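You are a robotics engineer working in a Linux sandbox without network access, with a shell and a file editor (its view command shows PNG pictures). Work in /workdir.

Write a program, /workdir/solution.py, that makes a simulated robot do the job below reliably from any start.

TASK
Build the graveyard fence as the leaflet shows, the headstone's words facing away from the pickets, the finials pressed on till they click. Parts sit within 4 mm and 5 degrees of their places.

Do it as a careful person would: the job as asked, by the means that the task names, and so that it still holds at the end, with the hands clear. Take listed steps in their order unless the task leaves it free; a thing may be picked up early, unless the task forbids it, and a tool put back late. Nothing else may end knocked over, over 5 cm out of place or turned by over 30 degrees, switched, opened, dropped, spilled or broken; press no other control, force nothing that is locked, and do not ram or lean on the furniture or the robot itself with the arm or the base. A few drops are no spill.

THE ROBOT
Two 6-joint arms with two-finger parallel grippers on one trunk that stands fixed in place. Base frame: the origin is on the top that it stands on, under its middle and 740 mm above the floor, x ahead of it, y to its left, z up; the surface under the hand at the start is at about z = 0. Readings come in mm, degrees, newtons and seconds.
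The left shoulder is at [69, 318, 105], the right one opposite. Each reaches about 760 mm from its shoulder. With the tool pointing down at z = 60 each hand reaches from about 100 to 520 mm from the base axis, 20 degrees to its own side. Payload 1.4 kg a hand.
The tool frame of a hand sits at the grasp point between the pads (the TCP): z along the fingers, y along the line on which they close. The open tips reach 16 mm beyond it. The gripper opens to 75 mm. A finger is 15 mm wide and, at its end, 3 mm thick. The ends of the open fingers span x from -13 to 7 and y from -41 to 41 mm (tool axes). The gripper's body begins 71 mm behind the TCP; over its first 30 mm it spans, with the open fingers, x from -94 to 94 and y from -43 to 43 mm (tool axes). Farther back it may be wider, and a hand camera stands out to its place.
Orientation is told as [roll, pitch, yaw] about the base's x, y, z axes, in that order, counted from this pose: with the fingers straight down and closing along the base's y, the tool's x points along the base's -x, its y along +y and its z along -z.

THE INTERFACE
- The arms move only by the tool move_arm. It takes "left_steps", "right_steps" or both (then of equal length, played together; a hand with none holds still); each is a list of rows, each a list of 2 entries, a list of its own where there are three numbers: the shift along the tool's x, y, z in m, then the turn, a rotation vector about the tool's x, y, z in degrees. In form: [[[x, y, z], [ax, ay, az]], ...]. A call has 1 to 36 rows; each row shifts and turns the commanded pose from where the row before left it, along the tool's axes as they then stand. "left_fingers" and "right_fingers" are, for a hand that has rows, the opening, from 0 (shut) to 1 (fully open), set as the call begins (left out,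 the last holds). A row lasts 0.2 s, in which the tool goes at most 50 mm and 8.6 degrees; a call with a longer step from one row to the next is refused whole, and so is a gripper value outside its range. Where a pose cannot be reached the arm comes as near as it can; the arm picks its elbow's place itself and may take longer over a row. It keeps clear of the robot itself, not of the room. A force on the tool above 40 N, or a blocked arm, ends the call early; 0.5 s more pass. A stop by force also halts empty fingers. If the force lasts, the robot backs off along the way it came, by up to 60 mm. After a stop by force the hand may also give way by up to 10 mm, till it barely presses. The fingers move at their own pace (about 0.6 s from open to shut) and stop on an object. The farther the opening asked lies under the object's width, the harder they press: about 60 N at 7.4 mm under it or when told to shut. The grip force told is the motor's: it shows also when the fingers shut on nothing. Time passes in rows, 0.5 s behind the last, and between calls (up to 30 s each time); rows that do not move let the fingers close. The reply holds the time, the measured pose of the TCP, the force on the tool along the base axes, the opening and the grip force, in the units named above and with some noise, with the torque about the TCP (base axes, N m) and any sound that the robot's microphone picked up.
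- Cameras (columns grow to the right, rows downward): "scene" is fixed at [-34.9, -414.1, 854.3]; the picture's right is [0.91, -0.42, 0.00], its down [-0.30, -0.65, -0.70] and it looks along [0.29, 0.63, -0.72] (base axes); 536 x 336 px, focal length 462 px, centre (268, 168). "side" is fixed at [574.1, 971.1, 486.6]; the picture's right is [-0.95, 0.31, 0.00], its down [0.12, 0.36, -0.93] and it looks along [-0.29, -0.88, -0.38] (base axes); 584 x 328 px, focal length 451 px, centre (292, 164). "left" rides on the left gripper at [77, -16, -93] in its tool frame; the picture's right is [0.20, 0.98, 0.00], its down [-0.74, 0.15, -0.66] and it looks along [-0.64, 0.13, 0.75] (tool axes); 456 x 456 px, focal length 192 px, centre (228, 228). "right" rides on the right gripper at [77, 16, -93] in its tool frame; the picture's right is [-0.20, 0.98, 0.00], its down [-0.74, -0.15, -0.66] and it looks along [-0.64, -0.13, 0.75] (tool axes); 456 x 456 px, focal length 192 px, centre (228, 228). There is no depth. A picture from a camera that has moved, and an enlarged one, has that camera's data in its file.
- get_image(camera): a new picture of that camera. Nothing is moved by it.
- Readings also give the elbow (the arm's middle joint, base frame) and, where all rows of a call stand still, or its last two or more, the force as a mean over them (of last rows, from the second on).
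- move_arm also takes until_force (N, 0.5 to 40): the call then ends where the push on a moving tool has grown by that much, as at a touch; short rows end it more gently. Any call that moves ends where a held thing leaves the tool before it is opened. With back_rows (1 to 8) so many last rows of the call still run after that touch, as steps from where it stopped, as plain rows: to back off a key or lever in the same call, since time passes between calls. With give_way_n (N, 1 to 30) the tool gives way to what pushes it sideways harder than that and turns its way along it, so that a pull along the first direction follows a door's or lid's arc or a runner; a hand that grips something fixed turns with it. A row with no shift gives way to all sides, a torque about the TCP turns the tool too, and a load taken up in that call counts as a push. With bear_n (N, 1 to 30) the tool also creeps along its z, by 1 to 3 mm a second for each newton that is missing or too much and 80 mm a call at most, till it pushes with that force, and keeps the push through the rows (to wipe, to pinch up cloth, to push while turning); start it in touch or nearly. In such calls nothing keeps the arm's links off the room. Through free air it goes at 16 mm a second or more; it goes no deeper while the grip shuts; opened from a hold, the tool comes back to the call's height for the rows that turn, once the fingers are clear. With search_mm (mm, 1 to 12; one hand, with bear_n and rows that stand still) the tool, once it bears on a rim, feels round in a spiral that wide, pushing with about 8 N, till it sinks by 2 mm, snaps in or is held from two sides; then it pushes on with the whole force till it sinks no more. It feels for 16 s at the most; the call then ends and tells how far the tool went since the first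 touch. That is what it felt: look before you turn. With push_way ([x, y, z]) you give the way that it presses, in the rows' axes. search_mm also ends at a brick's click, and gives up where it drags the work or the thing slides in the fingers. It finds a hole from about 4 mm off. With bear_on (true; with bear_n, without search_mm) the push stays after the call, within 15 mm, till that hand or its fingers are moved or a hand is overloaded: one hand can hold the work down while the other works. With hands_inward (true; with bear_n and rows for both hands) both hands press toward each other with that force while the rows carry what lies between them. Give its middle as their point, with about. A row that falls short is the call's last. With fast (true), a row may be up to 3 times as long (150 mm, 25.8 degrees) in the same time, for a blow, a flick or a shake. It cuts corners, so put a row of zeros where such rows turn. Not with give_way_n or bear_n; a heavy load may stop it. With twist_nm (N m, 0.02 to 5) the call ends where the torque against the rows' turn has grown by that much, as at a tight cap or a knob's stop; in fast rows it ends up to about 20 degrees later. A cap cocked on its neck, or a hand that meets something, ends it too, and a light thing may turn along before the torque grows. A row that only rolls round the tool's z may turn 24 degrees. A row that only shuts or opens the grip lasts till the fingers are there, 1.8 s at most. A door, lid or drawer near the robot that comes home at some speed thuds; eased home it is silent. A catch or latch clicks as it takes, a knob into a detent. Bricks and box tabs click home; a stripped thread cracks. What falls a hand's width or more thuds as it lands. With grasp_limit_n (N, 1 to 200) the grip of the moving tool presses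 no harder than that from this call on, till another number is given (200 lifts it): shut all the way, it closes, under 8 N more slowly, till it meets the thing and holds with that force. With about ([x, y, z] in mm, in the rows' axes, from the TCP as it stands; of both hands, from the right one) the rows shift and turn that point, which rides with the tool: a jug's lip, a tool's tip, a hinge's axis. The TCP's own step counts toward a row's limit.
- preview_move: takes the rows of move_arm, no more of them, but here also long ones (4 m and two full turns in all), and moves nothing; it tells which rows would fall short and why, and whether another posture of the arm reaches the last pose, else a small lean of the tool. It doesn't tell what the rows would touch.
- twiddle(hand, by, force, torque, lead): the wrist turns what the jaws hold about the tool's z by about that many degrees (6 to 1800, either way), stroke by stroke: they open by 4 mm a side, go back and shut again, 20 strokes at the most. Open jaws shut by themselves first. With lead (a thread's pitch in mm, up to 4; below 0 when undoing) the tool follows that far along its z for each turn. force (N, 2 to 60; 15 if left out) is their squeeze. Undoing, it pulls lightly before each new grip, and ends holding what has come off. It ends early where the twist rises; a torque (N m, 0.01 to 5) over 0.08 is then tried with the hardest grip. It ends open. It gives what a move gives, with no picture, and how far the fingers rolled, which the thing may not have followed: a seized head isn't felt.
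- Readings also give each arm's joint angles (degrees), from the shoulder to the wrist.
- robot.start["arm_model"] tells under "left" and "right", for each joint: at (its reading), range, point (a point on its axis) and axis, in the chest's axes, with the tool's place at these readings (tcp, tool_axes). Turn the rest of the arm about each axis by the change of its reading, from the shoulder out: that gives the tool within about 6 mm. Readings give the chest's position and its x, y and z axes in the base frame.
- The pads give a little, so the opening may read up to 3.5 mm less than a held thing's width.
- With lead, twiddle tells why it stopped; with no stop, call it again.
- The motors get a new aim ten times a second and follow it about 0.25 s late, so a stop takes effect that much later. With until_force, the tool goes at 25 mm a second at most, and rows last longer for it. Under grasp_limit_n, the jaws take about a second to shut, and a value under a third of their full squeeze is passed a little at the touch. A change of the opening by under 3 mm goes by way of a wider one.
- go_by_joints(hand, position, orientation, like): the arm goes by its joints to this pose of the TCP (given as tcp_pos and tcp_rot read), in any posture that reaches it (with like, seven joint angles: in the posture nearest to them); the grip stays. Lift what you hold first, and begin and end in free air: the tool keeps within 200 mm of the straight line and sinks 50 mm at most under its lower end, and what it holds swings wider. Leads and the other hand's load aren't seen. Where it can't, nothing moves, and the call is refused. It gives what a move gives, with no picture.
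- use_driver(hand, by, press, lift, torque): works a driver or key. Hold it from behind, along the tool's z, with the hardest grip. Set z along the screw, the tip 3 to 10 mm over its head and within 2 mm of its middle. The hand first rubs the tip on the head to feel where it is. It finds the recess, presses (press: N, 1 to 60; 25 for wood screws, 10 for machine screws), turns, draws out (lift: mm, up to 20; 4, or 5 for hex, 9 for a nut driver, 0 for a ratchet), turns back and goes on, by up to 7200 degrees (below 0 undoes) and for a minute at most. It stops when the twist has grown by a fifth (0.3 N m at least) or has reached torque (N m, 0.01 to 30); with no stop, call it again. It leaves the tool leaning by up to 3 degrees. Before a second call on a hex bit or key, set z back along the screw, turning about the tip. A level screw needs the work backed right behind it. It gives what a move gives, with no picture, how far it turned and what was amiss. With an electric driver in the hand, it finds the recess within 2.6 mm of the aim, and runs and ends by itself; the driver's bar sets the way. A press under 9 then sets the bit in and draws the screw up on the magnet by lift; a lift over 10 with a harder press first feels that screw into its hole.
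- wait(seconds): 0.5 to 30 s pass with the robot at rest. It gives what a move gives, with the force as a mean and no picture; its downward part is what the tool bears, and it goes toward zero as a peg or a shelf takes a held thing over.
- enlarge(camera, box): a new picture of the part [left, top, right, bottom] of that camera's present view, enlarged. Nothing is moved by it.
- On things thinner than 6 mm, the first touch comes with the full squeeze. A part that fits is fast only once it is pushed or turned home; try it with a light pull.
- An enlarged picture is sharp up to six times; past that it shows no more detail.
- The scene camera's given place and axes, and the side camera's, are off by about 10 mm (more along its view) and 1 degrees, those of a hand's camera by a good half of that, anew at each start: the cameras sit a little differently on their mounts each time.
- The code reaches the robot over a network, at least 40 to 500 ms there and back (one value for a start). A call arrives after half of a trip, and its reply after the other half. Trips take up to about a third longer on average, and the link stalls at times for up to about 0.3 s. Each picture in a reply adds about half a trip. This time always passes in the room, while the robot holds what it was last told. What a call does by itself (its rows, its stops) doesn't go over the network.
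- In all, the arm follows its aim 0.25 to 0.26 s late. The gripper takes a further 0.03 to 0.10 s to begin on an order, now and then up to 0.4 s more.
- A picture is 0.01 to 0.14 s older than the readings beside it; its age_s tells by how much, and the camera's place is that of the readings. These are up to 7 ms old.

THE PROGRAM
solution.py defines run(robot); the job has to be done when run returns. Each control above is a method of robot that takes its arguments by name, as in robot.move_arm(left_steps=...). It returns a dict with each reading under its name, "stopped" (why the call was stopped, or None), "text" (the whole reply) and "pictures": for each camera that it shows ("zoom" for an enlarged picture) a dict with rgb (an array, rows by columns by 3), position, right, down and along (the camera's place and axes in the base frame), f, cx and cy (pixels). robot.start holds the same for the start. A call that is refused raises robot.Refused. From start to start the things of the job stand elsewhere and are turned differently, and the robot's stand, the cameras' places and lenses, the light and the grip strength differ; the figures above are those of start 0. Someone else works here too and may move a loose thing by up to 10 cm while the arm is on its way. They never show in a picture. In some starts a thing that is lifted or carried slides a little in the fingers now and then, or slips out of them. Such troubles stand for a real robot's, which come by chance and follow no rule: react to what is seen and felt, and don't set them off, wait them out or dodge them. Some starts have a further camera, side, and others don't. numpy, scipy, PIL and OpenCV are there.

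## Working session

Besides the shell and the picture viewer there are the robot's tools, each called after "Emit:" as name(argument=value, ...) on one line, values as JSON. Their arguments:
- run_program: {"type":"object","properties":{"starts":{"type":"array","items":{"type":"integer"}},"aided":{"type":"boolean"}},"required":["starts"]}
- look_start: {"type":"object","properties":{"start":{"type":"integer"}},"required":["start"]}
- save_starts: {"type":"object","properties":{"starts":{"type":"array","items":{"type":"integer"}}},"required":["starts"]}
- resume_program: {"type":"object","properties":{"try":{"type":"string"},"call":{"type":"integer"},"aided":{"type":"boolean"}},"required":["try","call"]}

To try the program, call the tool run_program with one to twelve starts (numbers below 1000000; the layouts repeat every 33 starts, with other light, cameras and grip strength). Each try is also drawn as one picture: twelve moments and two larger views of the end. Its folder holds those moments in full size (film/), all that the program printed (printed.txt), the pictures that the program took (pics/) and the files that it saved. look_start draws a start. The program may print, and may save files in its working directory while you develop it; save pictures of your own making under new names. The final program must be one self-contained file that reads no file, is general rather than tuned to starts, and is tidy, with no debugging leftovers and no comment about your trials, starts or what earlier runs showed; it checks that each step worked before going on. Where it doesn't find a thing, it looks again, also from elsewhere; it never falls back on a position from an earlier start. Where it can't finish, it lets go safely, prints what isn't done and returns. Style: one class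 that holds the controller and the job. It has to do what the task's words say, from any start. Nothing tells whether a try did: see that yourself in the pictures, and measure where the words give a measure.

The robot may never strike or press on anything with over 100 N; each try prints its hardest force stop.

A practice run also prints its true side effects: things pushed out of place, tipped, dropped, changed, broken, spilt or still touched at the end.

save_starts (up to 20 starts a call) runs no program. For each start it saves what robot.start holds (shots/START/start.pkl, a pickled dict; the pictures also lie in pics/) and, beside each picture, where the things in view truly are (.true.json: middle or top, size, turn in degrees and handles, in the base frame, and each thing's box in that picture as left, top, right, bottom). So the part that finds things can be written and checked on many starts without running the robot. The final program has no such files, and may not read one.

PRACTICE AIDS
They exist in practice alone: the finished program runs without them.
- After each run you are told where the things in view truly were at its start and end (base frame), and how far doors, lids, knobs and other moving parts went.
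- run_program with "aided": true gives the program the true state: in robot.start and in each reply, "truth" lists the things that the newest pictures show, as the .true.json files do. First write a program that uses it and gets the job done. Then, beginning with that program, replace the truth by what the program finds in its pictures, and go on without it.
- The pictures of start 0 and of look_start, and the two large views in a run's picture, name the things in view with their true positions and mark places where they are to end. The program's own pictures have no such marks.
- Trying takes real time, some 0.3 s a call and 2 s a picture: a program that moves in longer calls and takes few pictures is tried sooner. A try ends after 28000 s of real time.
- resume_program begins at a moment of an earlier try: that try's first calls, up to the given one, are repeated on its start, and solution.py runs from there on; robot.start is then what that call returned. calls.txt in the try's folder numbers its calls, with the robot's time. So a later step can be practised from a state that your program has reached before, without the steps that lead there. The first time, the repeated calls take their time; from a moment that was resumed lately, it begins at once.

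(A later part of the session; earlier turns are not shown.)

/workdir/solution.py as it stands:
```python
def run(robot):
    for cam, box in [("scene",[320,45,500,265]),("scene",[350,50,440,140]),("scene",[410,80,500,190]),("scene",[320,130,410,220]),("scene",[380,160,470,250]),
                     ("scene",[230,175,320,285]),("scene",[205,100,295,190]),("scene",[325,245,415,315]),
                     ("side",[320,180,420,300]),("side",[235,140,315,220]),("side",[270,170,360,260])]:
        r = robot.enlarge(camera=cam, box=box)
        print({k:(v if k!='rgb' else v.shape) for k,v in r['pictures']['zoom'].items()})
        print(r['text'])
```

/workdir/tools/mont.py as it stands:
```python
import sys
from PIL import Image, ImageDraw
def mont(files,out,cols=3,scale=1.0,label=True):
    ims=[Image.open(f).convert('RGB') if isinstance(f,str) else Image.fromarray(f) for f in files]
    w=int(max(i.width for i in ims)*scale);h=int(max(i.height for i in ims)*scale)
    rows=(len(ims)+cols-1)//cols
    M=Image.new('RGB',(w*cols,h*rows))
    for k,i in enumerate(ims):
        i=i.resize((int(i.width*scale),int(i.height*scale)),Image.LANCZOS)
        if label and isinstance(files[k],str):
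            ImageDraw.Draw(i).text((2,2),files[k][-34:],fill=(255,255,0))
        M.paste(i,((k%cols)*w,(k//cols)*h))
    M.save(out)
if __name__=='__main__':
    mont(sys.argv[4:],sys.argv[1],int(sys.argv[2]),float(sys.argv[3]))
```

View /workdir/v/a.png

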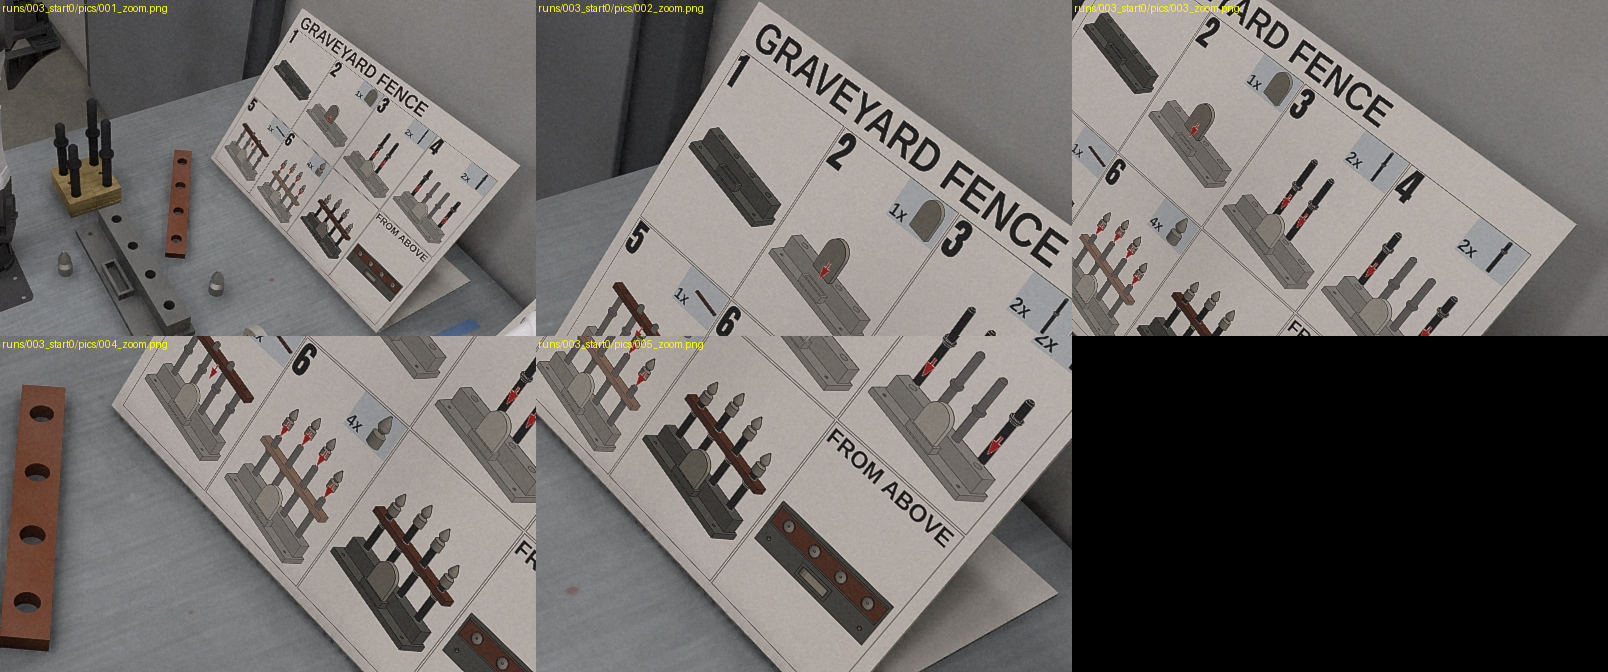

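View /workdir/v/b.png

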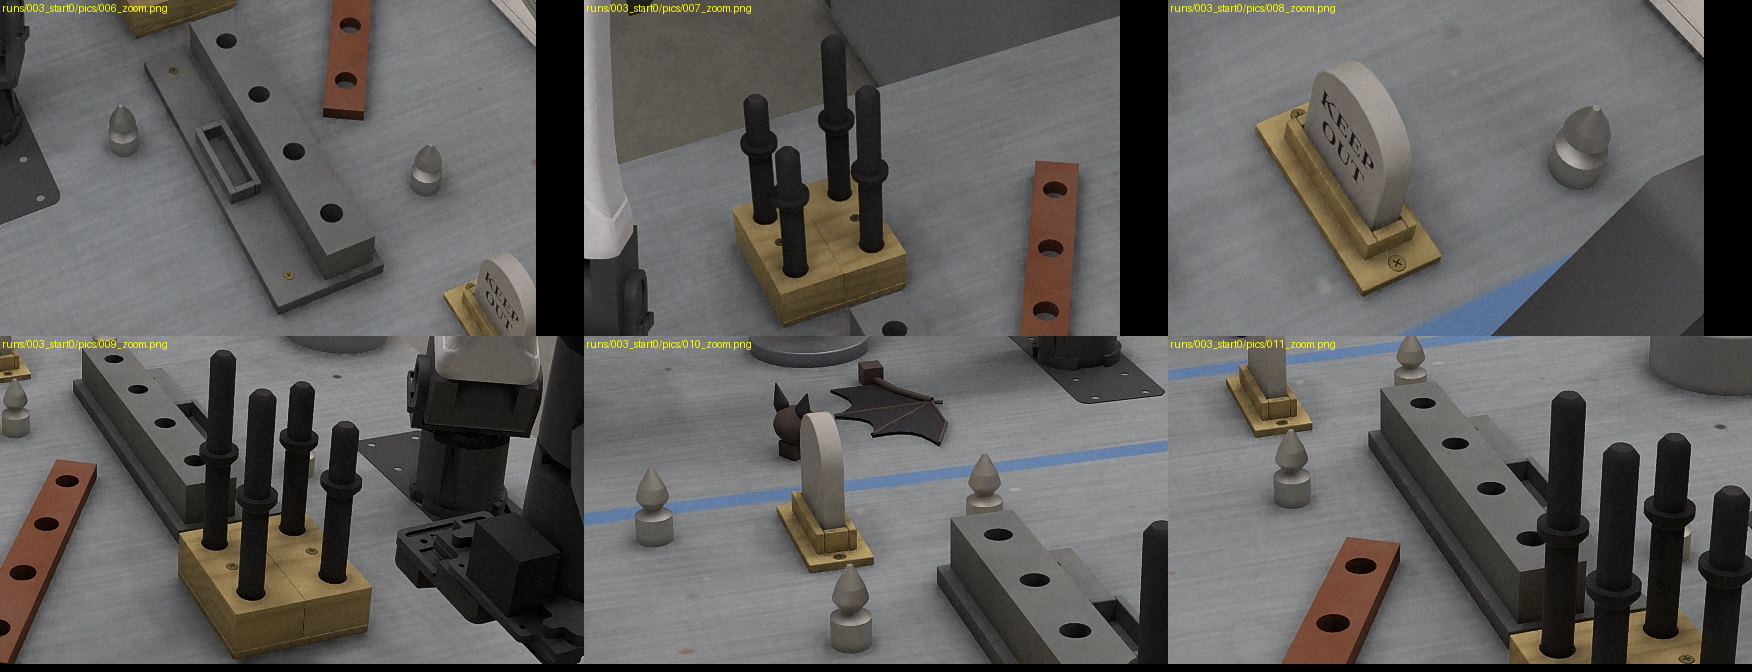

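```bash
cd /workdir && python3 - <<'E'
import json,pickle,numpy as np
for s in range(40):
    d=pickle.load(open(f'shots/{s}/start.pkl','rb'))
    t=json.load(open(f'shots/{s}/pics/000_scene.true.json'))['things']
    o=f"{s:2d} "
    for x in t:
        n=x['name']
        if 'bat' in n: continue
        c=x['centre']
        o+=f"{ {'short picket':'s','tall picket':'T','fence cross rail':'R','small headstone':'H','finial':'f'}.get(n,n)}({c[0]:.0f},{c[1]:.0f}"+(f",{x['yaw']:.0f}" if n[:3] in('fen','sma') else '')+") "
    print(o)
print()
for s in range(40):
    d=pickle.load(open(f'shots/{s}/start.pkl','rb'))
    P=d['pictures']
    print(s,d['left_tcp_pos'],d['right_tcp_pos'],d['chest position'][2],P['scene']['position'],P['scene']['f'],P['scene']['rgb'].shape[:2],'side' in P and P['side']['position'],P['left']['f'],P['left']['rgb'].shape[0])
E
python3 tools/mont.py v/a.png 4 0.9 $(for i in $(seq 0 19); do echo shots/$i/pics/000_scene.png; done)
```

```text
 0 s(222,403) T(278,403) T(278,347) s(222,347) R(383,285,59) H(330,-35,-90) f(229,-25) f(348,100) f(156,230) f(430,-66) 
 1 s(222,453) T(278,453) T(278,397) s(222,397) R(400,384,-78) H(330,15,-90) f(209,31) f(84,150) f(147,6) f(344,182) 
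 2 s(222,353) T(278,353) T(278,298) s(222,297) R(377,102,-114) H(330,-85,-90) f(410,-132) f(159,52) f(150,1) f(419,-43) fence leaflet(581,237,-96) 
 3 s(222,353) T(278,353) T(278,298) s(222,297) R(317,134,-90) H(330,-85,-90) f(381,77) f(140,28) f(154,-92) f(269,-152) fence leaflet(585,236,-103) 
 4 s(222,453) T(278,453) T(278,397) s(222,397) R(365,181,58) H(330,15,-90) f(136,192) f(384,-18) f(143,115) f(113,67) 
 5 s(222,453) T(278,453) T(278,397) s(222,397) R(398,358,96) H(330,15,-90) f(541,64) f(132,43) f(321,260) f(130,187) 
 6 s(222,453) T(278,453) T(278,397) s(222,397) R(228,524,8) H(330,15,-90) f(122,217) f(112,78) f(380,210) f(407,-60) 
 7 s(222,353) T(278,353) T(278,297) s(222,297) R(376,172,75) H(330,-85,-90) f(221,-54) f(36,95) f(75,-33) f(85,97) fence leaflet(623,83,-90) 
 8 s(222,453) T(278,453) T(278,397) s(222,397) R(367,234,92) H(330,15,-90) f(44,97) f(105,-29) f(137,186) f(205,-35) 
 9 s(222,353) T(278,353) T(278,297) s(222,297) R(420,18,89) H(330,-85,-90) f(202,-66) f(336,216) f(124,123) f(72,-105) fence leaflet(602,169,-96) 
10 s(222,353) T(278,353) T(278,297) s(222,297) R(329,146,-87) H(330,-85,-90) f(400,114) f(87,-103) f(134,209) f(419,-64) fence leaflet(599,42,-93) 
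11 s(222,353) T(278,353) T(278,297) s(222,297) R(398,77,88) H(330,-85,-90) f(102,82) f(145,149) f(189,-85) f(240,-125) fence leaflet(583,40,-82) 
12 s(222,353) T(278,353) T(278,297) s(222,297) R(397,318,62) H(330,-85,-90) f(138,-52) f(131,139) f(350,169) f(434,-70) fence leaflet(606,149,-84) 
13 s(222,353) T(278,353) T(278,297) s(222,297) R(362,266,-91) H(330,-85,-90) f(180,250) f(62,52) f(352,97) f(162,-99) fence leaflet(576,26,-104) 
14 s(222,553) T(278,553) T(278,497) s(222,497) R(343,345,79) H(330,115,-90) f(71,101) f(177,450) f(185,145) f(179,45) fence leaflet(540,415,-96) 
15 s(222,403) T(278,403) T(278,347) s(222,347) R(365,260,-99) H(330,-35,-90) f(87,-13) f(139,13) f(121,161) f(409,79) fence leaflet(569,104,-96) 
16 s(222,453) T(278,453) T(278,397) s(222,397) R(407,14,94) H(330,15,-90) f(380,291) f(174,287) f(146,146) f(221,45) 
17 s(222,353) T(278,353) T(278,297) s(222,297) R(140,234,90) H(330,-85,-90) f(75,-158) f(333,-6) f(162,-32) f(398,66) fence leaflet(561,182,-96) 
18 s(222,553) T(278,553) T(278,497) s(222,497) R(357,343,102) H(330,115,-90) f(172,175) f(150,233) f(79,126) f(140,424) fence leaflet(534,388,-91) 
19 s(222,403) T(278,403) T(278,347) s(222,347) R(402,129,128) H(330,-35,-90) f(138,181) f(431,-8) f(142,122) f(167,-64) 
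20 s(222,553) T(278,553) T(278,497) s(222,497) R(400,345,52) H(330,115,-90) f(460,170) f(161,265) f(157,31) f(36,115) fence leaflet(625,333,-89) 
21 s(222,353) T(278,353) T(278,297) s(222,297) R(372,311,-91) H(330,-85,-90) f(131,140) f(169,19) f(440,-12) f(400,151) fence leaflet(612,73,-94) 
22 s(222,403) T(278,403) T(278,347) s(222,347) R(383,219,105) H(330,-35,-90) f(147,-69) f(479,-87) f(375,62) f(136,97) 
23 s(222,553) T(278,553) T(278,497) s(222,497) R(391,299,104) H(330,115,-90) f(252,30) f(111,11) f(27,166) f(158,343) fence leaflet(602,318,-90) 
24 s(222,353) T(278,353) T(278,297) s(222,297) R(429,122,-106) H(330,-85,-90) f(306,147) f(402,-149) f(153,-23) f(461,-46) fence leaflet(612,96,-94) 
25 s(222,353) T(278,353) T(278,298) s(222,297) R(326,124,-90) H(330,-85,-90) f(385,255) f(180,-67) f(57,75) f(157,63) fence leaflet(579,180,-85) 
26 s(222,353) T(278,353) T(278,297) s(222,297) R(377,102,-47) H(330,-85,-90) f(482,-96) f(370,-157) f(62,-96) f(165,98) fence leaflet(592,206,-91) 
27 s(222,453) T(278,453) T(278,397) s(222,397) R(353,410,-88) H(330,15,-90) f(156,187) f(123,26) f(326,250) f(394,-76) 
28 s(222,353) T(278,353) T(279,298) s(222,297) R(412,33,-97) H(330,-85,-90) f(128,183) f(80,145) f(175,81) f(189,-127) fence leaflet(578,146,-95) 
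29 s(222,453) T(278,453) T(278,397) s(222,397) R(325,237,-88) H(330,15,-90) f(413,66) f(401,298) f(146,170) f(168,72) 
30 s(222,403) T(278,403) T(278,347) s(222,347) R(330,170,-90) H(330,-35,-90) f(436,-4) f(174,10) f(385,195) f(114,33) 
31 s(222,453) T(278,453) T(278,397) s(222,397) R(339,230,-99) H(330,15,-90) f(423,118) f(427,-15) f(24,169) f(90,155) 
32 s(222,353) T(278,353) T(278,298) s(222,297) R(382,270,113) H(330,-85,-90) f(78,145) f(139,69) f(174,-118) f(413,-53) fence leaflet(608,216,-83) 
33 s(222,403) T(278,403) T(278,347) s(222,347) R(383,285,59) H(330,-35,-90) f(229,-25) f(348,100) f(156,230) f(430,-66) 
34 s(222,453) T(278,453) T(278,397) s(222,397) R(400,384,-78) H(330,15,-90) f(209,31) f(84,150) f(147,6) f(344,182) 
35 s(222,353) T(278,353) T(278,298) s(222,297) R(377,102,-114) H(330,-85,-90) f(410,-132) f(159,52) f(150,1) f(419,-43) fence leaflet(581,237,-96) 
36 s(222,353) T(278,353) T(278,298) s(222,297) R(317,134,-90) H(330,-85,-90) f(381,77) f(140,28) f(154,-92) f(269,-152) fence leaflet(585,236,-103) 
37 s(222,453) T(278,453) T(278,397) s(222,397) R(365,181,58) H(330,15,-90) f(136,192) f(384,-18) f(143,115) f(113,67) 
38 s(222,453) T(278,453) T(278,397) s(222,397) R(398,358,96) H(330,15,-90) f(541,64) f(132,43) f(321,260) f(130,187) 
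39 s(222,453) T(278,453) T(278,397) s(222,397) R(228,524,8) H(330,15,-90) f(122,217) f(112,78) f(380,210) f(407,-60) 

0 [186.6, 628.4, 114.3] [399.8, -293.8, 122.4] 105.0 [ -34.9 -414.1  854.3] 461.6 (336, 536) [574.1 971.1 486.6] 192.0 456
1 [188.5, 630.4, 107.7] [399.8, -292.4, 122.8] 105.0 [-232.3 -588.2 1121.1] 461.6 (336, 536) [-613.2 -777.3  418.2] 192.0 456
2 [400.1, 293.6, 123.9] [399.4, -292.0, 118.3] 105.0 [-259.2 -461.6  723.7] 461.6 (336, 536) [168.6 926.5 346.3] 192.0 456
3 [400.4, 294.3, 129.2] [399.4, -291.6, 124.5] 105.0 [-438.2 -515.4 1055.4] 461.6 (336, 536) [-441.8 -468.   407.6] 192.0 456
4 [186.6, 627.1, 107.5] [399.3, -292.2, 122.1] 105.0 [-243.6 -552.7 1176.6] 461.6 (336, 536) [-316.1 -557.2  536.3] 192.0 456
5 [186.4, 627.2, 109.8] [400.9, -292.7, 121.9] 104.9 [-144.8 -412.9  772.7] 461.6 (336, 536) [-1045.  -2170.2   893. ] 192.0 456
6 [189.1, 629.5, 110.2] [398.4, -291.7, 124.6] 105.1 [-243.9 -408.   792. ] 461.6 (336, 536) [ -449.1 -1866.3   689.8] 192.0 456
7 [399.1, 292.6, 128.9] [399.4, -291.9, 122.4] 105.0 [-128.3 -564.9  693.8] 461.6 (336, 536) [-178.5  769.3  390.4] 192.0 456
8 [187.7, 628.7, 109.1] [400.0, -292.9, 123.1] 104.9 [-216.4 -334.1  912. ] 459.2 (336, 536) [ -718.3 -1194.    727. ] 192.0 456
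9 [398.3, 293.5, 128.0] [400.5, -291.8, 116.2] 104.9 [-192.6 -568.7  645.4] 461.6 (336, 536) [ -544.5 -1253.    782.9] 192.0 456
10 [398.0, 292.9, 124.4] [400.6, -291.2, 118.5] 105.0 [-193.  -400.4  809.7] 461.6 (336, 536) [ -72.4 -765.   338.4] 192.0 456
11 [400.6, 294.2, 128.9] [400.6, -291.8, 123.0] 105.1 [ -31.5 -441.3  841.5] 461.6 (336, 536) [-387.2  600.   440.7] 192.0 456
12 [398.9, 292.6, 126.6] [398.9, -292.8, 125.6] 104.9 [ -89.2 -357.6  869. ] 424.6 (336, 536) [-174.  -684.   329.8] 192.0 456
13 [398.6, 292.5, 129.1] [398.9, -293.4, 122.7] 105.0 [-215.9 -342.7  837.1] 461.6 (336, 536) [-152.2 1178.4  534.3] 192.0 456
14 [399.2, 292.4, 119.0] [398.1, -292.8, 123.1] 105.1 [-404.1  996.6 1065.1] 461.6 (336, 536) [ 125.6 1073.5  523.6] 192.0 456
15 [186.8, 628.5, 110.1] [401.0, -292.6, 122.7] 105.1 [-350.8 -437.6  722.9] 461.6 (336, 536) [  307.6 -1118.6   373.1] 192.0 456
16 [188.0, 628.5, 108.2] [399.4, -291.9, 122.2] 105.0 [-131.6 -447.4  775.1] 461.6 (336, 536) [ -760.4 -1008.5   845.9] 192.0 456
17 [396.6, 293.8, 137.7] [400.0, -292.1, 123.9] 104.9 [-364.2 -461.3 1208.2] 461.6 (336, 536) [-315.6 -653.2  511.9] 192.0 456
18 [400.0, 292.4, 116.3] [399.3, -292.7, 122.7] 105.1 [ 10.7 913.8 680.1] 461.6 (336, 536) [ 368.8 -766.7  332.8] 192.0 456
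19 [187.8, 629.0, 99.9] [399.8, -292.7, 122.1] 105.1 [-413.7 -510.3 1088.9] 461.6 (336, 536) [-440.5 -485.1  364.3] 192.0 456
20 [398.4, 291.4, 116.4] [397.8, -292.6, 123.4] 104.9 [-462.4 1013.   822.8] 461.6 (336, 536) [-1605.7  2184.6   606.5] 192.0 456
21 [400.1, 292.2, 126.3] [399.5, -292.0, 120.1] 105.1 [-483.1 -565.1  966.3] 461.6 (336, 536) [ -322.5 -1357.    735. ] 192.0 456
22 [188.0, 629.3, 109.7] [399.2, -294.4, 122.4] 104.9 [-268.6 -289.8  852.4] 426.5 (336, 536) [-273.7 1678.   757.8] 192.0 456
23 [398.1, 292.5, 115.0] [399.4, -293.5, 122.5] 104.9 [ 580.5 -457.5  834.8] 461.6 (336, 536) [-575.5 1072.4  550.5] 192.0 456
24 [398.9, 293.2, 124.2] [399.5, -292.5, 118.5] 105.1 [-314.9 -448.9  660.1] 461.6 (336, 536) [ 42.1 858.2 443.9] 192.0 456
25 [399.3, 293.0, 128.6] [398.9, -291.8, 102.8] 104.8 [-194.  -541.6  629.6] 461.6 (336, 536) [-364.   600.3  384.6] 192.0 456
26 [400.8, 292.6, 128.7] [399.3, -292.8, 123.2] 105.0 [-125.4 -526.5  750.8] 461.6 (336, 536) [-1180.  -1365.2   925.6] 192.0 456
27 [188.6, 630.5, 109.8] [400.1, -293.8, 121.8] 105.1 [-160.6 -378.8  910.3] 461.6 (336, 536) [ -696.6 -1771.2   814.9] 192.0 456
28 [397.9, 293.2, 129.4] [399.4, -291.4, 107.6] 105.0 [-109.8 -373.9  885.4] 461.6 (336, 536) [-348.8 -605.2  393.2] 192.0 456
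29 [183.2, 623.0, 85.5] [398.5, -292.7, 123.8] 105.0 [ -53.  -509.6  735.7] 421.4 (336, 536) [-1095.  -1428.8   816.5] 192.0 456
30 [188.0, 627.9, 109.6] [399.3, -292.8, 122.7] 105.1 [   7.8 -606.9 1182.8] 461.6 (336, 536) [-905.  1220.1  830.2] 192.0 456
31 [187.2, 628.0, 116.8] [400.2, -292.3, 122.6] 105.0 [-312.  -311.1  756. ] 461.6 (336, 536) [ -837.2 -1020.1   666. ] 192.0 456
32 [399.6, 293.1, 125.3] [400.1, -293.0, 124.1] 104.9 [-320.6 -538.3  650.4] 461.6 (336, 536) [-176.8  787.9  549.9] 192.0 456
33 [186.5, 628.0, 113.7] [399.6, -294.0, 122.6] 105.1 [  18.4 -443.5  847.7] 461.6 (336, 536) [ -626.3 -1223.3   541.6] 192.0 456
34 [188.3, 630.5, 107.7] [399.9, -292.5, 122.8] 105.1 [-120.9 -403.2  842.4] 461.6 (336, 536) [ -908. -1031.   528.] 192.0 456
35 [400.4, 293.7, 124.1] [399.0, -292.0, 118.7] 105.0 [-326.1 -437.   678.8] 461.6 (336, 536) [177.9 923.4 365.8] 192.0 456
36 [400.5, 293.3, 129.6] [399.3, -291.9, 124.7] 105.1 [-311.  -350.2  756.6] 461.6 (336, 536) [145.3 921.7 409.3] 192.0 456
37 [186.6, 626.9, 107.9] [399.4, -292.3, 122.2] 104.9 [ -26.3 -477.5  847.8] 461.6 (336, 536) [-527.2 -808.6  660.3] 192.0 456
38 [186.8, 626.8, 110.1] [400.9, -292.8, 121.9] 105.1 [-293.9 -493.9 1116.7] 461.6 (336, 536) [ -564.7 -1194.3   687.4] 192.0 456
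39 [189.0, 629.2, 110.4] [398.5, -291.8, 124.7] 105.2 [ -427.  -1133.9  1072.8] 461.6 (336, 536) [-295.7 -574.1  498.7] 192.0 456
```

View /workdir/v/a.png

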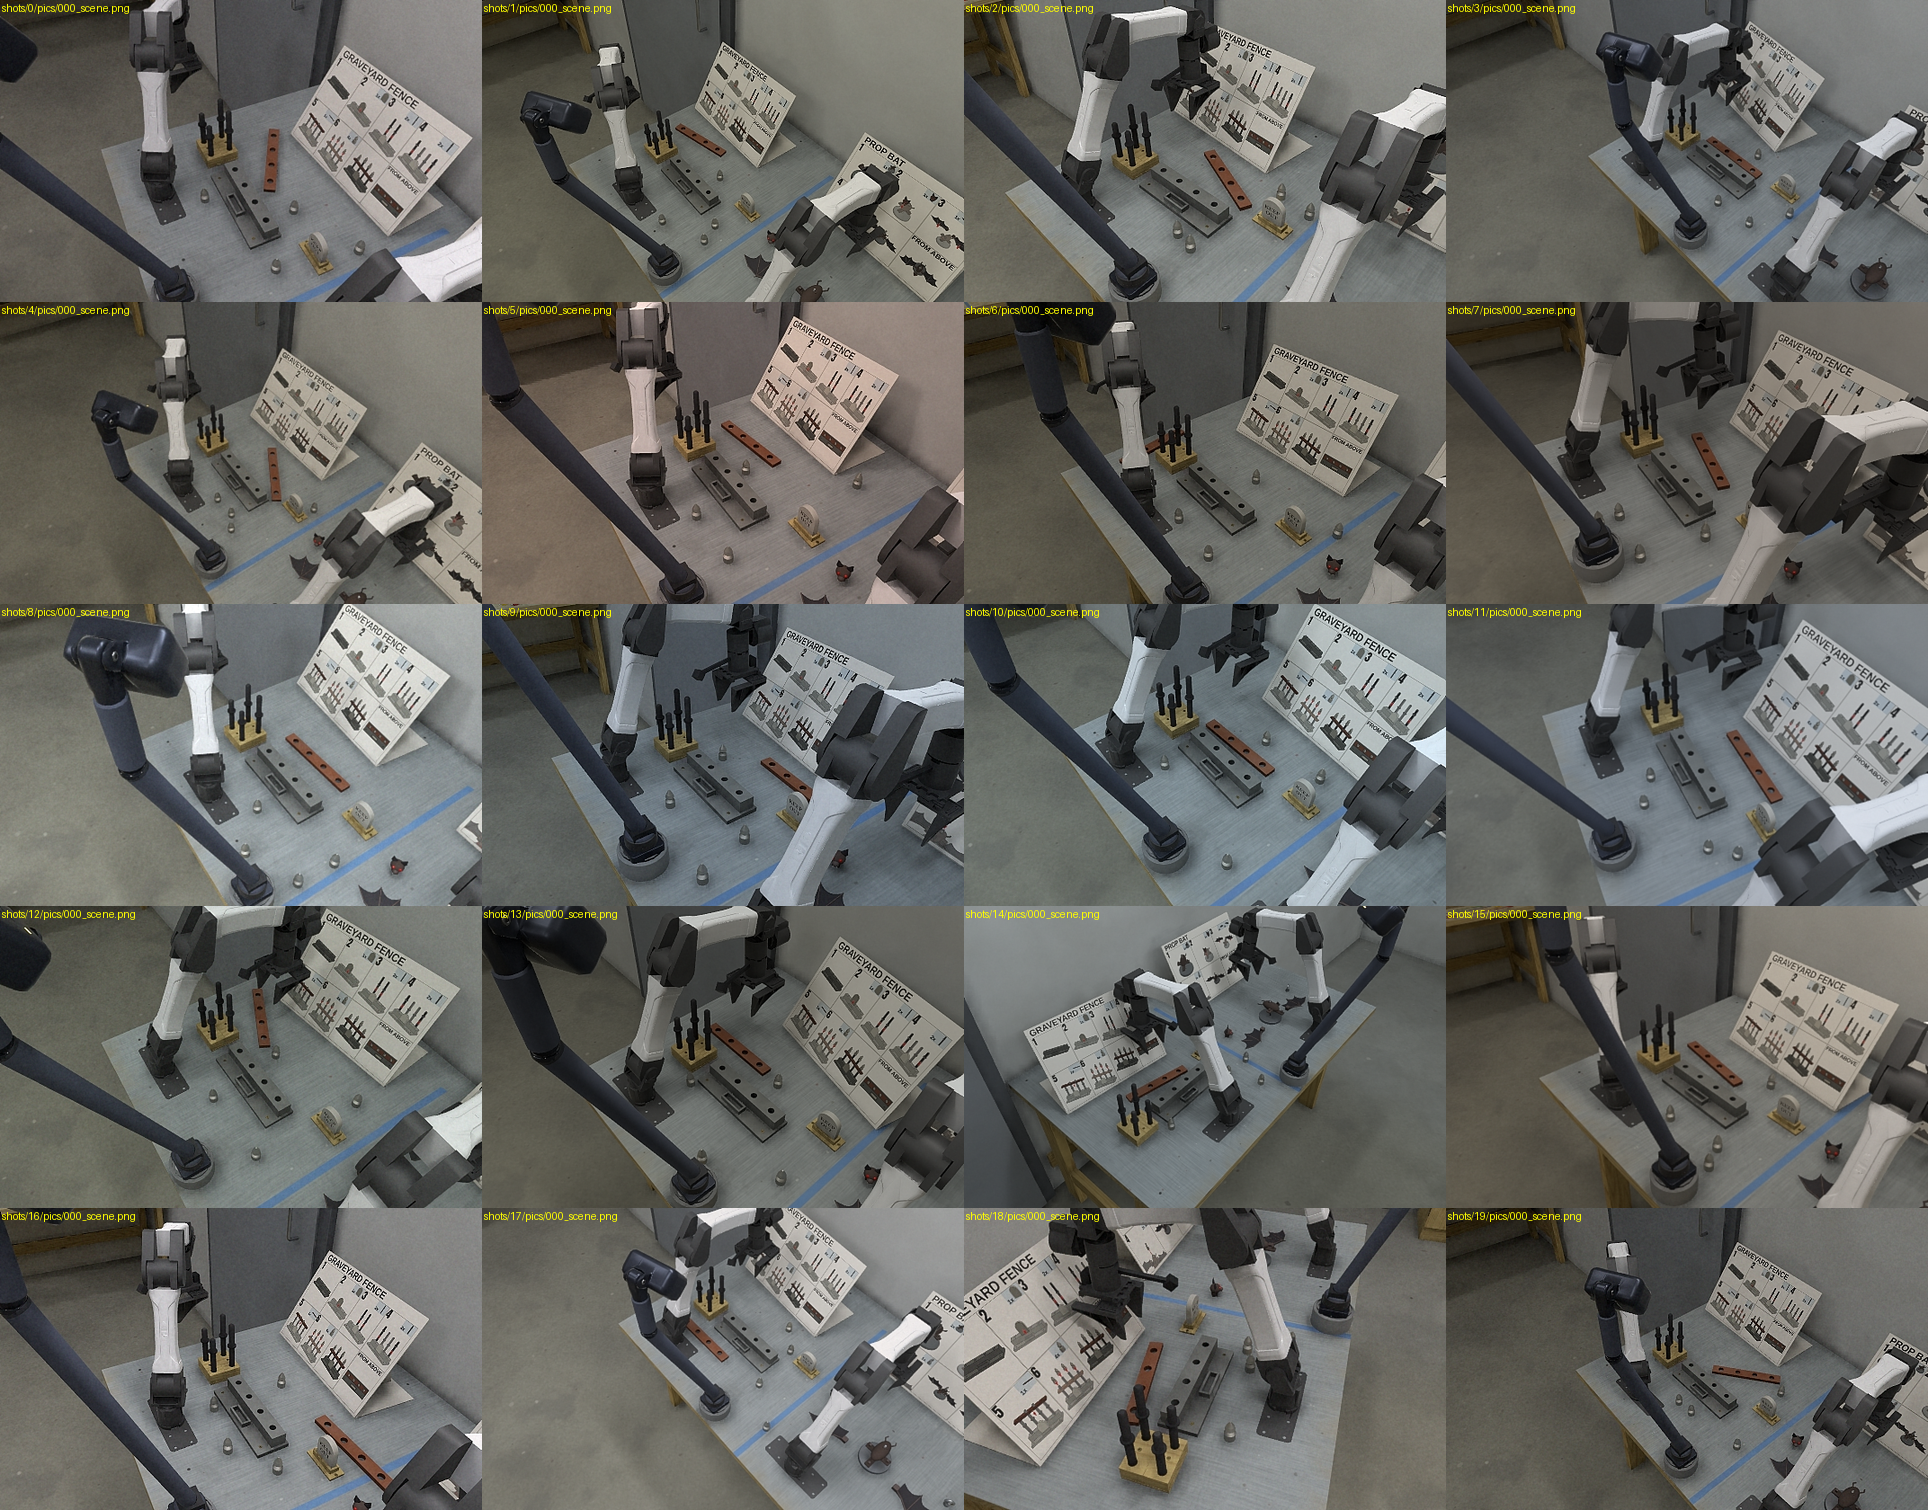

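```bash
cd /workdir && cat > tools/kin.py <<'E'
import numpy as np
from scipy.spatial.transform import Rotation as Rot
DOWN=np.diag([-1.,1.,-1.])
def rx(a): c,s=np.cos(a),np.sin(a); return np.array([[1,0,0],[0,c,-s],[0,s,c]])
def ry(a): c,s=np.cos(a),np.sin(a); return np.array([[c,0,s],[0,1,0],[-s,0,c]])
def rz(a): c,s=np.cos(a),np.sin(a); return np.array([[c,-s,0],[s,c,0],[0,0,1]])
def pose(R,p):
    T=np.eye(4);T[:3,:3]=R;T[:3,3]=p;return T
def inv(T): return pose(T[:3,:3].T,-T[:3,:3].T@T[:3,3])
def read_pose(r,h):
    return pose(Rot.from_euler('xyz',r[h+'_tcp_rot'],degrees=True).as_matrix()@DOWN,r[h+'_tcp_pos'])
def lean(az,tilt):
    return rz(np.radians(az))@ry(-np.radians(tilt))@DOWN
LO=np.array([-148,-88,2,-88,2,-118.]);HI=np.array([173,118,175,88,178,118.])
def frames(h,q):
    s=-1 if h=='left' else 1
    a=np.radians(q)
    F=[pose(rz(s*a[0]),[60,-300*s,105])]
    F.append(F[-1]@pose(ry(a[1]),[20,0,0]))
    F.append(F[-1]@pose(ry(a[2]-np.pi/2),[0,0,264]))
    F.append(F[-1]@pose(ry(a[3]),[245,0,60]))
    F.append(F[-1]@pose(rz(-s*(a[4]-np.pi/2)),[74,0,0]))
    F.append(F[-1]@pose(rx(s*a[5]),[35.3,0,0]))
    F.append(F[-1]@pose(ry(np.pi/2),[131,0,-44]))
    return F
def fk(h,q): return frames(h,q)[-1]
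def ik(h,T):
    s=-1 if h=='left' else 1
    R=T[:3,:3];w=T[:3,3]-44*R[:,0]-166.3*R[:,2]-[60,-300*s,105]
    a1=np.arctan2(w[1],w[0]);Rl=rz(-a1)@R;z=Rl[:,2]
    a5=np.arcsin(np.clip(z[1],-1,1));p=np.arctan2(-z[2],z[0])
    M=(ry(p)@rz(a5)).T@Rl@ry(-np.pi/2);a6=np.arctan2(M[2,1],M[1,1])
    r=np.hypot(w[0],w[1])-20-74*np.cos(p);hh=w[2]+74*np.sin(p)
    L2=np.hypot(245,60);c=(r*r+hh*hh-264**2-L2**2)/(2*264*L2)
    if abs(c)>1: return None
    e=np.arccos(c);a2=np.arctan2(r,hh)-np.arctan2(L2*np.sin(e),264+L2*c)
    a3=e+np.arctan2(60,245);a4=p-(a2+a3-np.pi/2)
    return np.degrees([s*a1,a2,a3,a4,np.pi/2-s*a5,s*a6])
def q6(r,h):
    q=r[h+'_joint angles'];return np.array(q[:2]+q[3:])
E
cd tools && python3 - <<'E'
import pickle
from kin import *
np.set_printoptions(precision=2,suppress=True,linewidth=200)
for s in (0,2,29):
    d=pickle.load(open(f'../shots/{s}/start.pkl','rb'))
    for h in('left','right'):
        m=d['arm_model'][h];q=np.delete(m['at'],2)
        T=fk(h,q);print(T[:3,3]-[0,0,105]-m['tcp'],np.abs(T[:3,:3].T-m['tool_axes']).max(),ik(h,read_pose(d,h))-q, (inv(T)@np.r_[d['pictures'][h]['position'],1])[:3], T[:3,:3].T@d['pictures'][h]['along']*100)
print('max z by r (cols) and tilt (rows)')
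rs=range(100,660,40);print('   ',*[f'{r:4d}' for r in rs])
for t in (0,5,10,15,20,25,30,35,40,45,60):
    row=[]
    for r in rs:
        best=-1
        for z in range(10,500,2):
            q=ik('left',pose(lean(0,t),[60+r,300,z]))
            if q is not None and (q>LO).all() and (q<HI).all(): best=z
        row.append(best)
    print(f'{t:3d}',*[f'{r:4d}' for r in row])
E
```

```text
[-0.03 -0.02 -0.08] 0.00014154424797344078 [ 0.01 -0.   -0.03  0.01  0.03 -0.02] [ 76.91 -15.65 -93.37] [-64.34  13.2   75.4 ]
[ 0.01 -0.02 -0.07] 9.686391380851582e-05 [ 0.04 -0.   -0.02 -0.01  0.04  0.03] [ 76.78  17.67 -92.45] [-64.33 -13.44  75.38]
[0.04 0.04 0.02] 0.00015578656504600628 [ 0.04 -0.03  0.03 -0.05  0.05  0.02] [ 78.04 -15.49 -93.22] [-64.18  13.41  75.5 ]
[-0.03 -0.05 -0.02] 0.00019123968729679148 [ 0.   -0.06  0.1  -0.08  0.02 -0.03] [ 79.28  16.45 -92.4 ] [-64.27 -13.26  75.45]
[-0.01 -0.03 -0.05] 9.228925227921375e-05 [-0.04 -0.02 -0.01  0.02 -0.02 -0.  ] [ 77.53 -15.17 -93.39] [-64.3   13.34  75.41]
[ 0.06  0.   -0.08] 0.00012924216061163066 [-0.01  0.01 -0.05  0.06 -0.04 -0.03] [ 78.88  16.44 -92.37] [-64.31 -13.27  75.41]
max z by r (cols) and tilt (rows)
     100  140  180  220  260  300  340  380  420  460  500  540  580  620
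  0  148  166  176  180  176  168  152  128   90   32   -1   -1   -1   -1
  5  158  178  190  196  196  190  178  156  126   78   -1   -1   -1   -1
 10  168  192  208  216  218  212  202  184  158  116   46   -1   -1   -1
 15  180  206  224  234  238  236  228  212  188  152   94   -1   -1   -1
 20  194  222  242  254  260  258  252  238  216  184  134   56   -1   -1
 25  208  240  262  274  282  282  276  264  244  216  170  106   -1   -1
 30  224  260  282  296  304  306  302  290  272  244  202  148   68   -1
 35  244  280  304  318  328  330  326  316  298  272  234  184  120   18
 40  266  302  326  342  352  354  350  340  324  298  262  218  162   84
 45  290  326  350  366  376  378  374  364  348  322  290  252  202  134
 60   -1  406  428  442  448  448  444  432  416  396  370  340  302  254
```

```bash
cd /workdir && cat > tools/explib.py <<'E'
import pickle,time,os
np.set_printoptions(precision=2,suppress=True,linewidth=200)
class X:
    def __init__(s,robot):
        s.r=robot;s.last=robot.start;s.cmd={h:read_pose(robot.start,h) for h in('left','right')};s.log=[('start',{},robot.start,dict(s.cmd))]
    def call(s,n,**k):
        t=time.time();r=getattr(s.r,n)(**k);s.log.append((n,k,r,dict(s.cmd)))
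        if 'left_tcp_pos' in r: s.last=r
        s.dt=time.time()-t
        return r
    def rows(s,A,B,mm=25,deg=6):
        rv=Rot.from_matrix(A[:3,:3].T@B[:3,:3]).as_rotvec()
        n=int(max(1,np.ceil(np.linalg.norm(B[:3,3]-A[:3,3])/mm),np.ceil(np.degrees(np.linalg.norm(rv))/deg)))
        out=[];P=A
        for i in range(1,n+1):
            Q=pose(A[:3,:3]@Rot.from_rotvec(rv*i/n).as_matrix(),A[:3,3]+(B[:3,3]-A[:3,3])*i/n)
            D=inv(P)@Q;out.append([(D[:3,3]/1000).tolist(),Rot.from_matrix(D[:3,:3]).as_rotvec(degrees=True).tolist()]);P=Q
        return out
    def go(s,h,T,mm=25,deg=6,tag='',**k):
        rows=s.rows(s.cmd[h],T,mm,deg);s.cmd[h]=T
        r=s.call('move_arm',**{h+'_steps':rows},**k);s.show(h,tag);return r
    def show(s,h,tag=''):
        r=s.last;M=read_pose(r,h);T=s.cmd[h];q=ik(h,T)
        print(len(s.log)-1,tag,f"t={r['time']}",'at',M[:3,3],'err',M[:3,3]-T[:3,3],'dq',None if q is None else q6(r,h)-q,'F',r[h+'_wrist_force'],'w',r[h+'_width'],r['stopped'] or '')
    def save(s):
        pickle.dump(s.log,open('log.pkl','wb'))
E
cat > exp.py <<'E'
def run(robot):
    print(os.getcwd(),os.listdir('.'))
    x=X(robot);h='left'
    for i in range(3):
        r=x.go(h,x.cmd[h],tag='zero')
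    print(r['text'],list(r['pictures']),x.dt,list(r))
    x.go(h,pose(lean(0,30),[420,280,230]))
    x.go(h,pose(lean(-30,30),[330,130,230]))
    for i in range(2): x.go(h,x.cmd[h],tag='zero')
    for ax in range(3):
        for d in (1,1,1,1,1,1,-1,-1,-1,-1,-1,-1,-2,-2,-2):
            T=x.cmd[h].copy();T[ax,3]+=d;x.go(h,T,tag=f'ax{ax} {d}')
    r=x.call('wait',seconds=5);x.show(h,'wait')
    r=x.call('get_image',camera='left');print(r['text'],list(r),x.dt)
    x.save()
E
cat tools/kin.py tools/explib.py exp.py > solution.py
```

```text
(no output)
```

Emit:
run_program(starts=[2], aided=true)

```text
start 2: the program ran to its end; ended at 55 s after 54 calls; force stops 0; side effects: none; picture: runs/005_start2/film.png
truly, at the start (base frame, mm): short picket middle [222.0, 353.0, 74.0], turned -90.0 degrees; tall picket middle [278.0, 353.0, 89.0], turned -90.0 degrees; tall picket middle [278.0, 298.0, 89.0], turned -81.0 degrees; short picket middle [222.0, 297.0, 74.0], turned -90.0 degrees; fence cross rail middle [377.0, 102.0, 6.0], turned -114.0 degrees; small headstone middle [330.0, -85.0, 44.0], turned -90.0 degrees; finial middle [410.0, -132.0, 24.0], turned -86.0 degrees; finial middle [159.0, 52.0, 24.0], turned -94.0 degrees; finial middle [150.0, 1.0, 24.0], turned -59.0 degrees; finial middle [419.0, -43.0, 24.0], turned 101.0 degrees; bat head middle [312.0, -223.0, 25.0], turned -150.0 degrees; fence leaflet middle [581.0, 237.0, 133.0], turned -96.0 degrees; right bat wing middle [234.0, -277.0, 8.0], turned 180.0 degrees; bat body middle [257.0, -435.0, 42.0], turned 180.0 degrees; bat leaflet middle [614.0, -435.0, 133.0], turned -90.0 degrees
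truly, at the end (base frame, mm): short picket middle [222.0, 353.0, 74.0], turned -90.0 degrees; tall picket middle [278.0, 353.0, 89.0], turned -90.0 degrees; tall picket middle [278.0, 298.0, 89.0], turned -81.0 degrees; short picket middle [222.0, 297.0, 74.0], turned -90.0 degrees; fence cross rail middle [377.0, 102.0, 6.0], turned -114.0 degrees; small headstone middle [330.0, -85.0, 44.0], turned -90.0 degrees; finial middle [410.0, -132.0, 24.0], turned -86.0 degrees; finial middle [159.0, 52.0, 24.0], turned -94.0 degrees; finial middle [150.0, 1.0, 24.0], turned -59.0 degrees; finial middle [419.0, -43.0, 24.0], turned 101.0 degrees; bat head middle [312.0, -223.0, 25.0], turned -150.0 degrees; right bat wing middle [234.0, -277.0, 8.0], turned 180.0 degrees; bat body middle [257.0, -435.0, 42.0], turned 180.0 degrees; bat leaflet middle [614.0, -435.0, 133.0], turned -90.0 degrees; fence leaflet middle [581.0, 237.0, 133.0], turned -96.0 degrees
22.3 128.7 227. ] err [-1.7  0.7 -3. ] dq [-0.4   0.61 -0.17  0.91 -1.   -0.82] F [1.7, 0.2, 0.2] w 75.0 
36 ax1 -2 t=34.3 at [321.8 127.9 226.9] err [-2.2  1.9 -3.1] dq [-0.55  0.37 -0.06  0.92 -1.17 -0.92] F [0.4, 0.9, -0.3] w 75.0 
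37 ax1 -2 t=35.2 at [321.2 126.6 226.9] err [-2.8  2.6 -3.1] dq [-0.7   0.13  0.17  0.93 -1.35 -1.03] F [0.2, 2.0, -0.2] w 75.0 
38 ax2 1 t=36.1 at [321.2 126.5 227. ] err [-2.8  2.5 -4. ] dq [-0.6   0.05  0.49  0.69 -1.25 -0.93] F [-0.5, 1.2, -1.3] w 75.0 
39 ax2 1 t=37.0 at [321.2 126.4 227. ] err [-2.8  2.4 -5. ] dq [-0.6  -0.04  0.81  0.46 -1.25 -0.93] F [-0.5, 1.6, -1.4] w 75.0 
40 ax2 1 t=37.9 at [321.2 126.3 227.2] err [-2.8  2.3 -5.8] dq [-0.6  -0.12  1.13  0.22 -1.25 -0.93] F [-1.3, 1.1, -1.6] w 75.0 
41 ax2 1 t=38.8 at [321.6 126.2 228.6] err [-2.4  2.2 -5.4] dq [-0.6  -0.21  1.16 -0.02 -1.25 -0.93] F [-0.2, 1.8, -2.5] w 75.0 
42 ax2 1 t=39.7 at [322.2 125.7 229.9] err [-1.8  1.7 -5.1] dq [-0.6  -0.29  1.18 -0.26 -1.25 -0.93] F [-1.3, 1.6, -2.5] w 75.0 
43 ax2 1 t=40.6 at [323.5 124.9 233.2] err [-0.5  0.9 -2.8] dq [-0.6  -0.28  0.91 -0.5  -1.25 -0.93] F [-1.1, 1.9, -2.1] w 75.0 
44 ax2 -1 t=41.5 at [323.5 124.9 233.3] err [-0.5  0.9 -1.7] dq [-0.6  -0.19  0.58 -0.26 -1.25 -0.93] F [-1.2, 1.2, -1.4] w 75.0 
45 ax2 -1 t=42.4 at [323.6 125.  233.3] err [-0.4  1.  -0.7] dq [-0.6  -0.21  0.26 -0.02 -1.25 -0.93] F [-0.6, 1.6, 0.1] w 75.0 
46 ax2 -1 t=43.3 at [323.5 124.8 233.4] err [-0.5  0.8  0.4] dq [-0.6  -0.12 -0.07  0.22 -1.25 -0.93] F [0.7, 0.4, -0.2] w 75.0 
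47 ax2 -1 t=44.2 at [323.5 124.8 233.4] err [-0.5  0.8  1.4] dq [-0.6  -0.04 -0.39  0.46 -1.25 -0.93] F [0.1, 0.3, 1.0] w 75.0 
48 ax2 -1 t=45.1 at [323.5 124.8 233.4] err [-0.5  0.8  2.4] dq [-0.6   0.05 -0.71  0.69 -1.25 -0.93] F [0.1, 0.1, 0.8] w 75.0 
49 ax2 -1 t=46.0 at [323.5 124.9 233.3] err [-0.5  0.9  3.3] dq [-0.6   0.13 -1.03  0.93 -1.25 -0.93] F [1.1, -0.3, 1.5] w 75.0 
50 ax2 -2 t=46.9 at [321.8 125.7 229.4] err [-2.2  1.7  1.4] dq [-0.6   0.3  -0.87  1.4  -1.25 -0.93] F [0.7, -0.1, 2.0] w 75.0 
51 ax2 -2 t=47.8 at [321.5 125.9 226.2] err [-2.5  1.9  0.2] dq [-0.6   0.46 -0.8   1.48 -1.25 -0.93] F [1.3, -1.1, 3.0] w 75.0 
52 ax2 -2 t=48.6 at [321.9 125.8 223.8] err [-2.1  1.8 -0.2] dq [-0.6   0.61 -0.93  1.55 -1.25 -0.93] F [1.7, -1.3, 1.8] w 75.0 
53 wait t=54.3 at [322.  125.7 223.5] err [-2.   1.7 -0.5] dq [-0.6   0.51 -0.83  1.45 -1.25 -0.93] F [2.0, -0.6, 1.8] w 75.0 
taken ['stopped', 'text', 'taken', 'truth', 'pictures'] 1.1173815727233887
```

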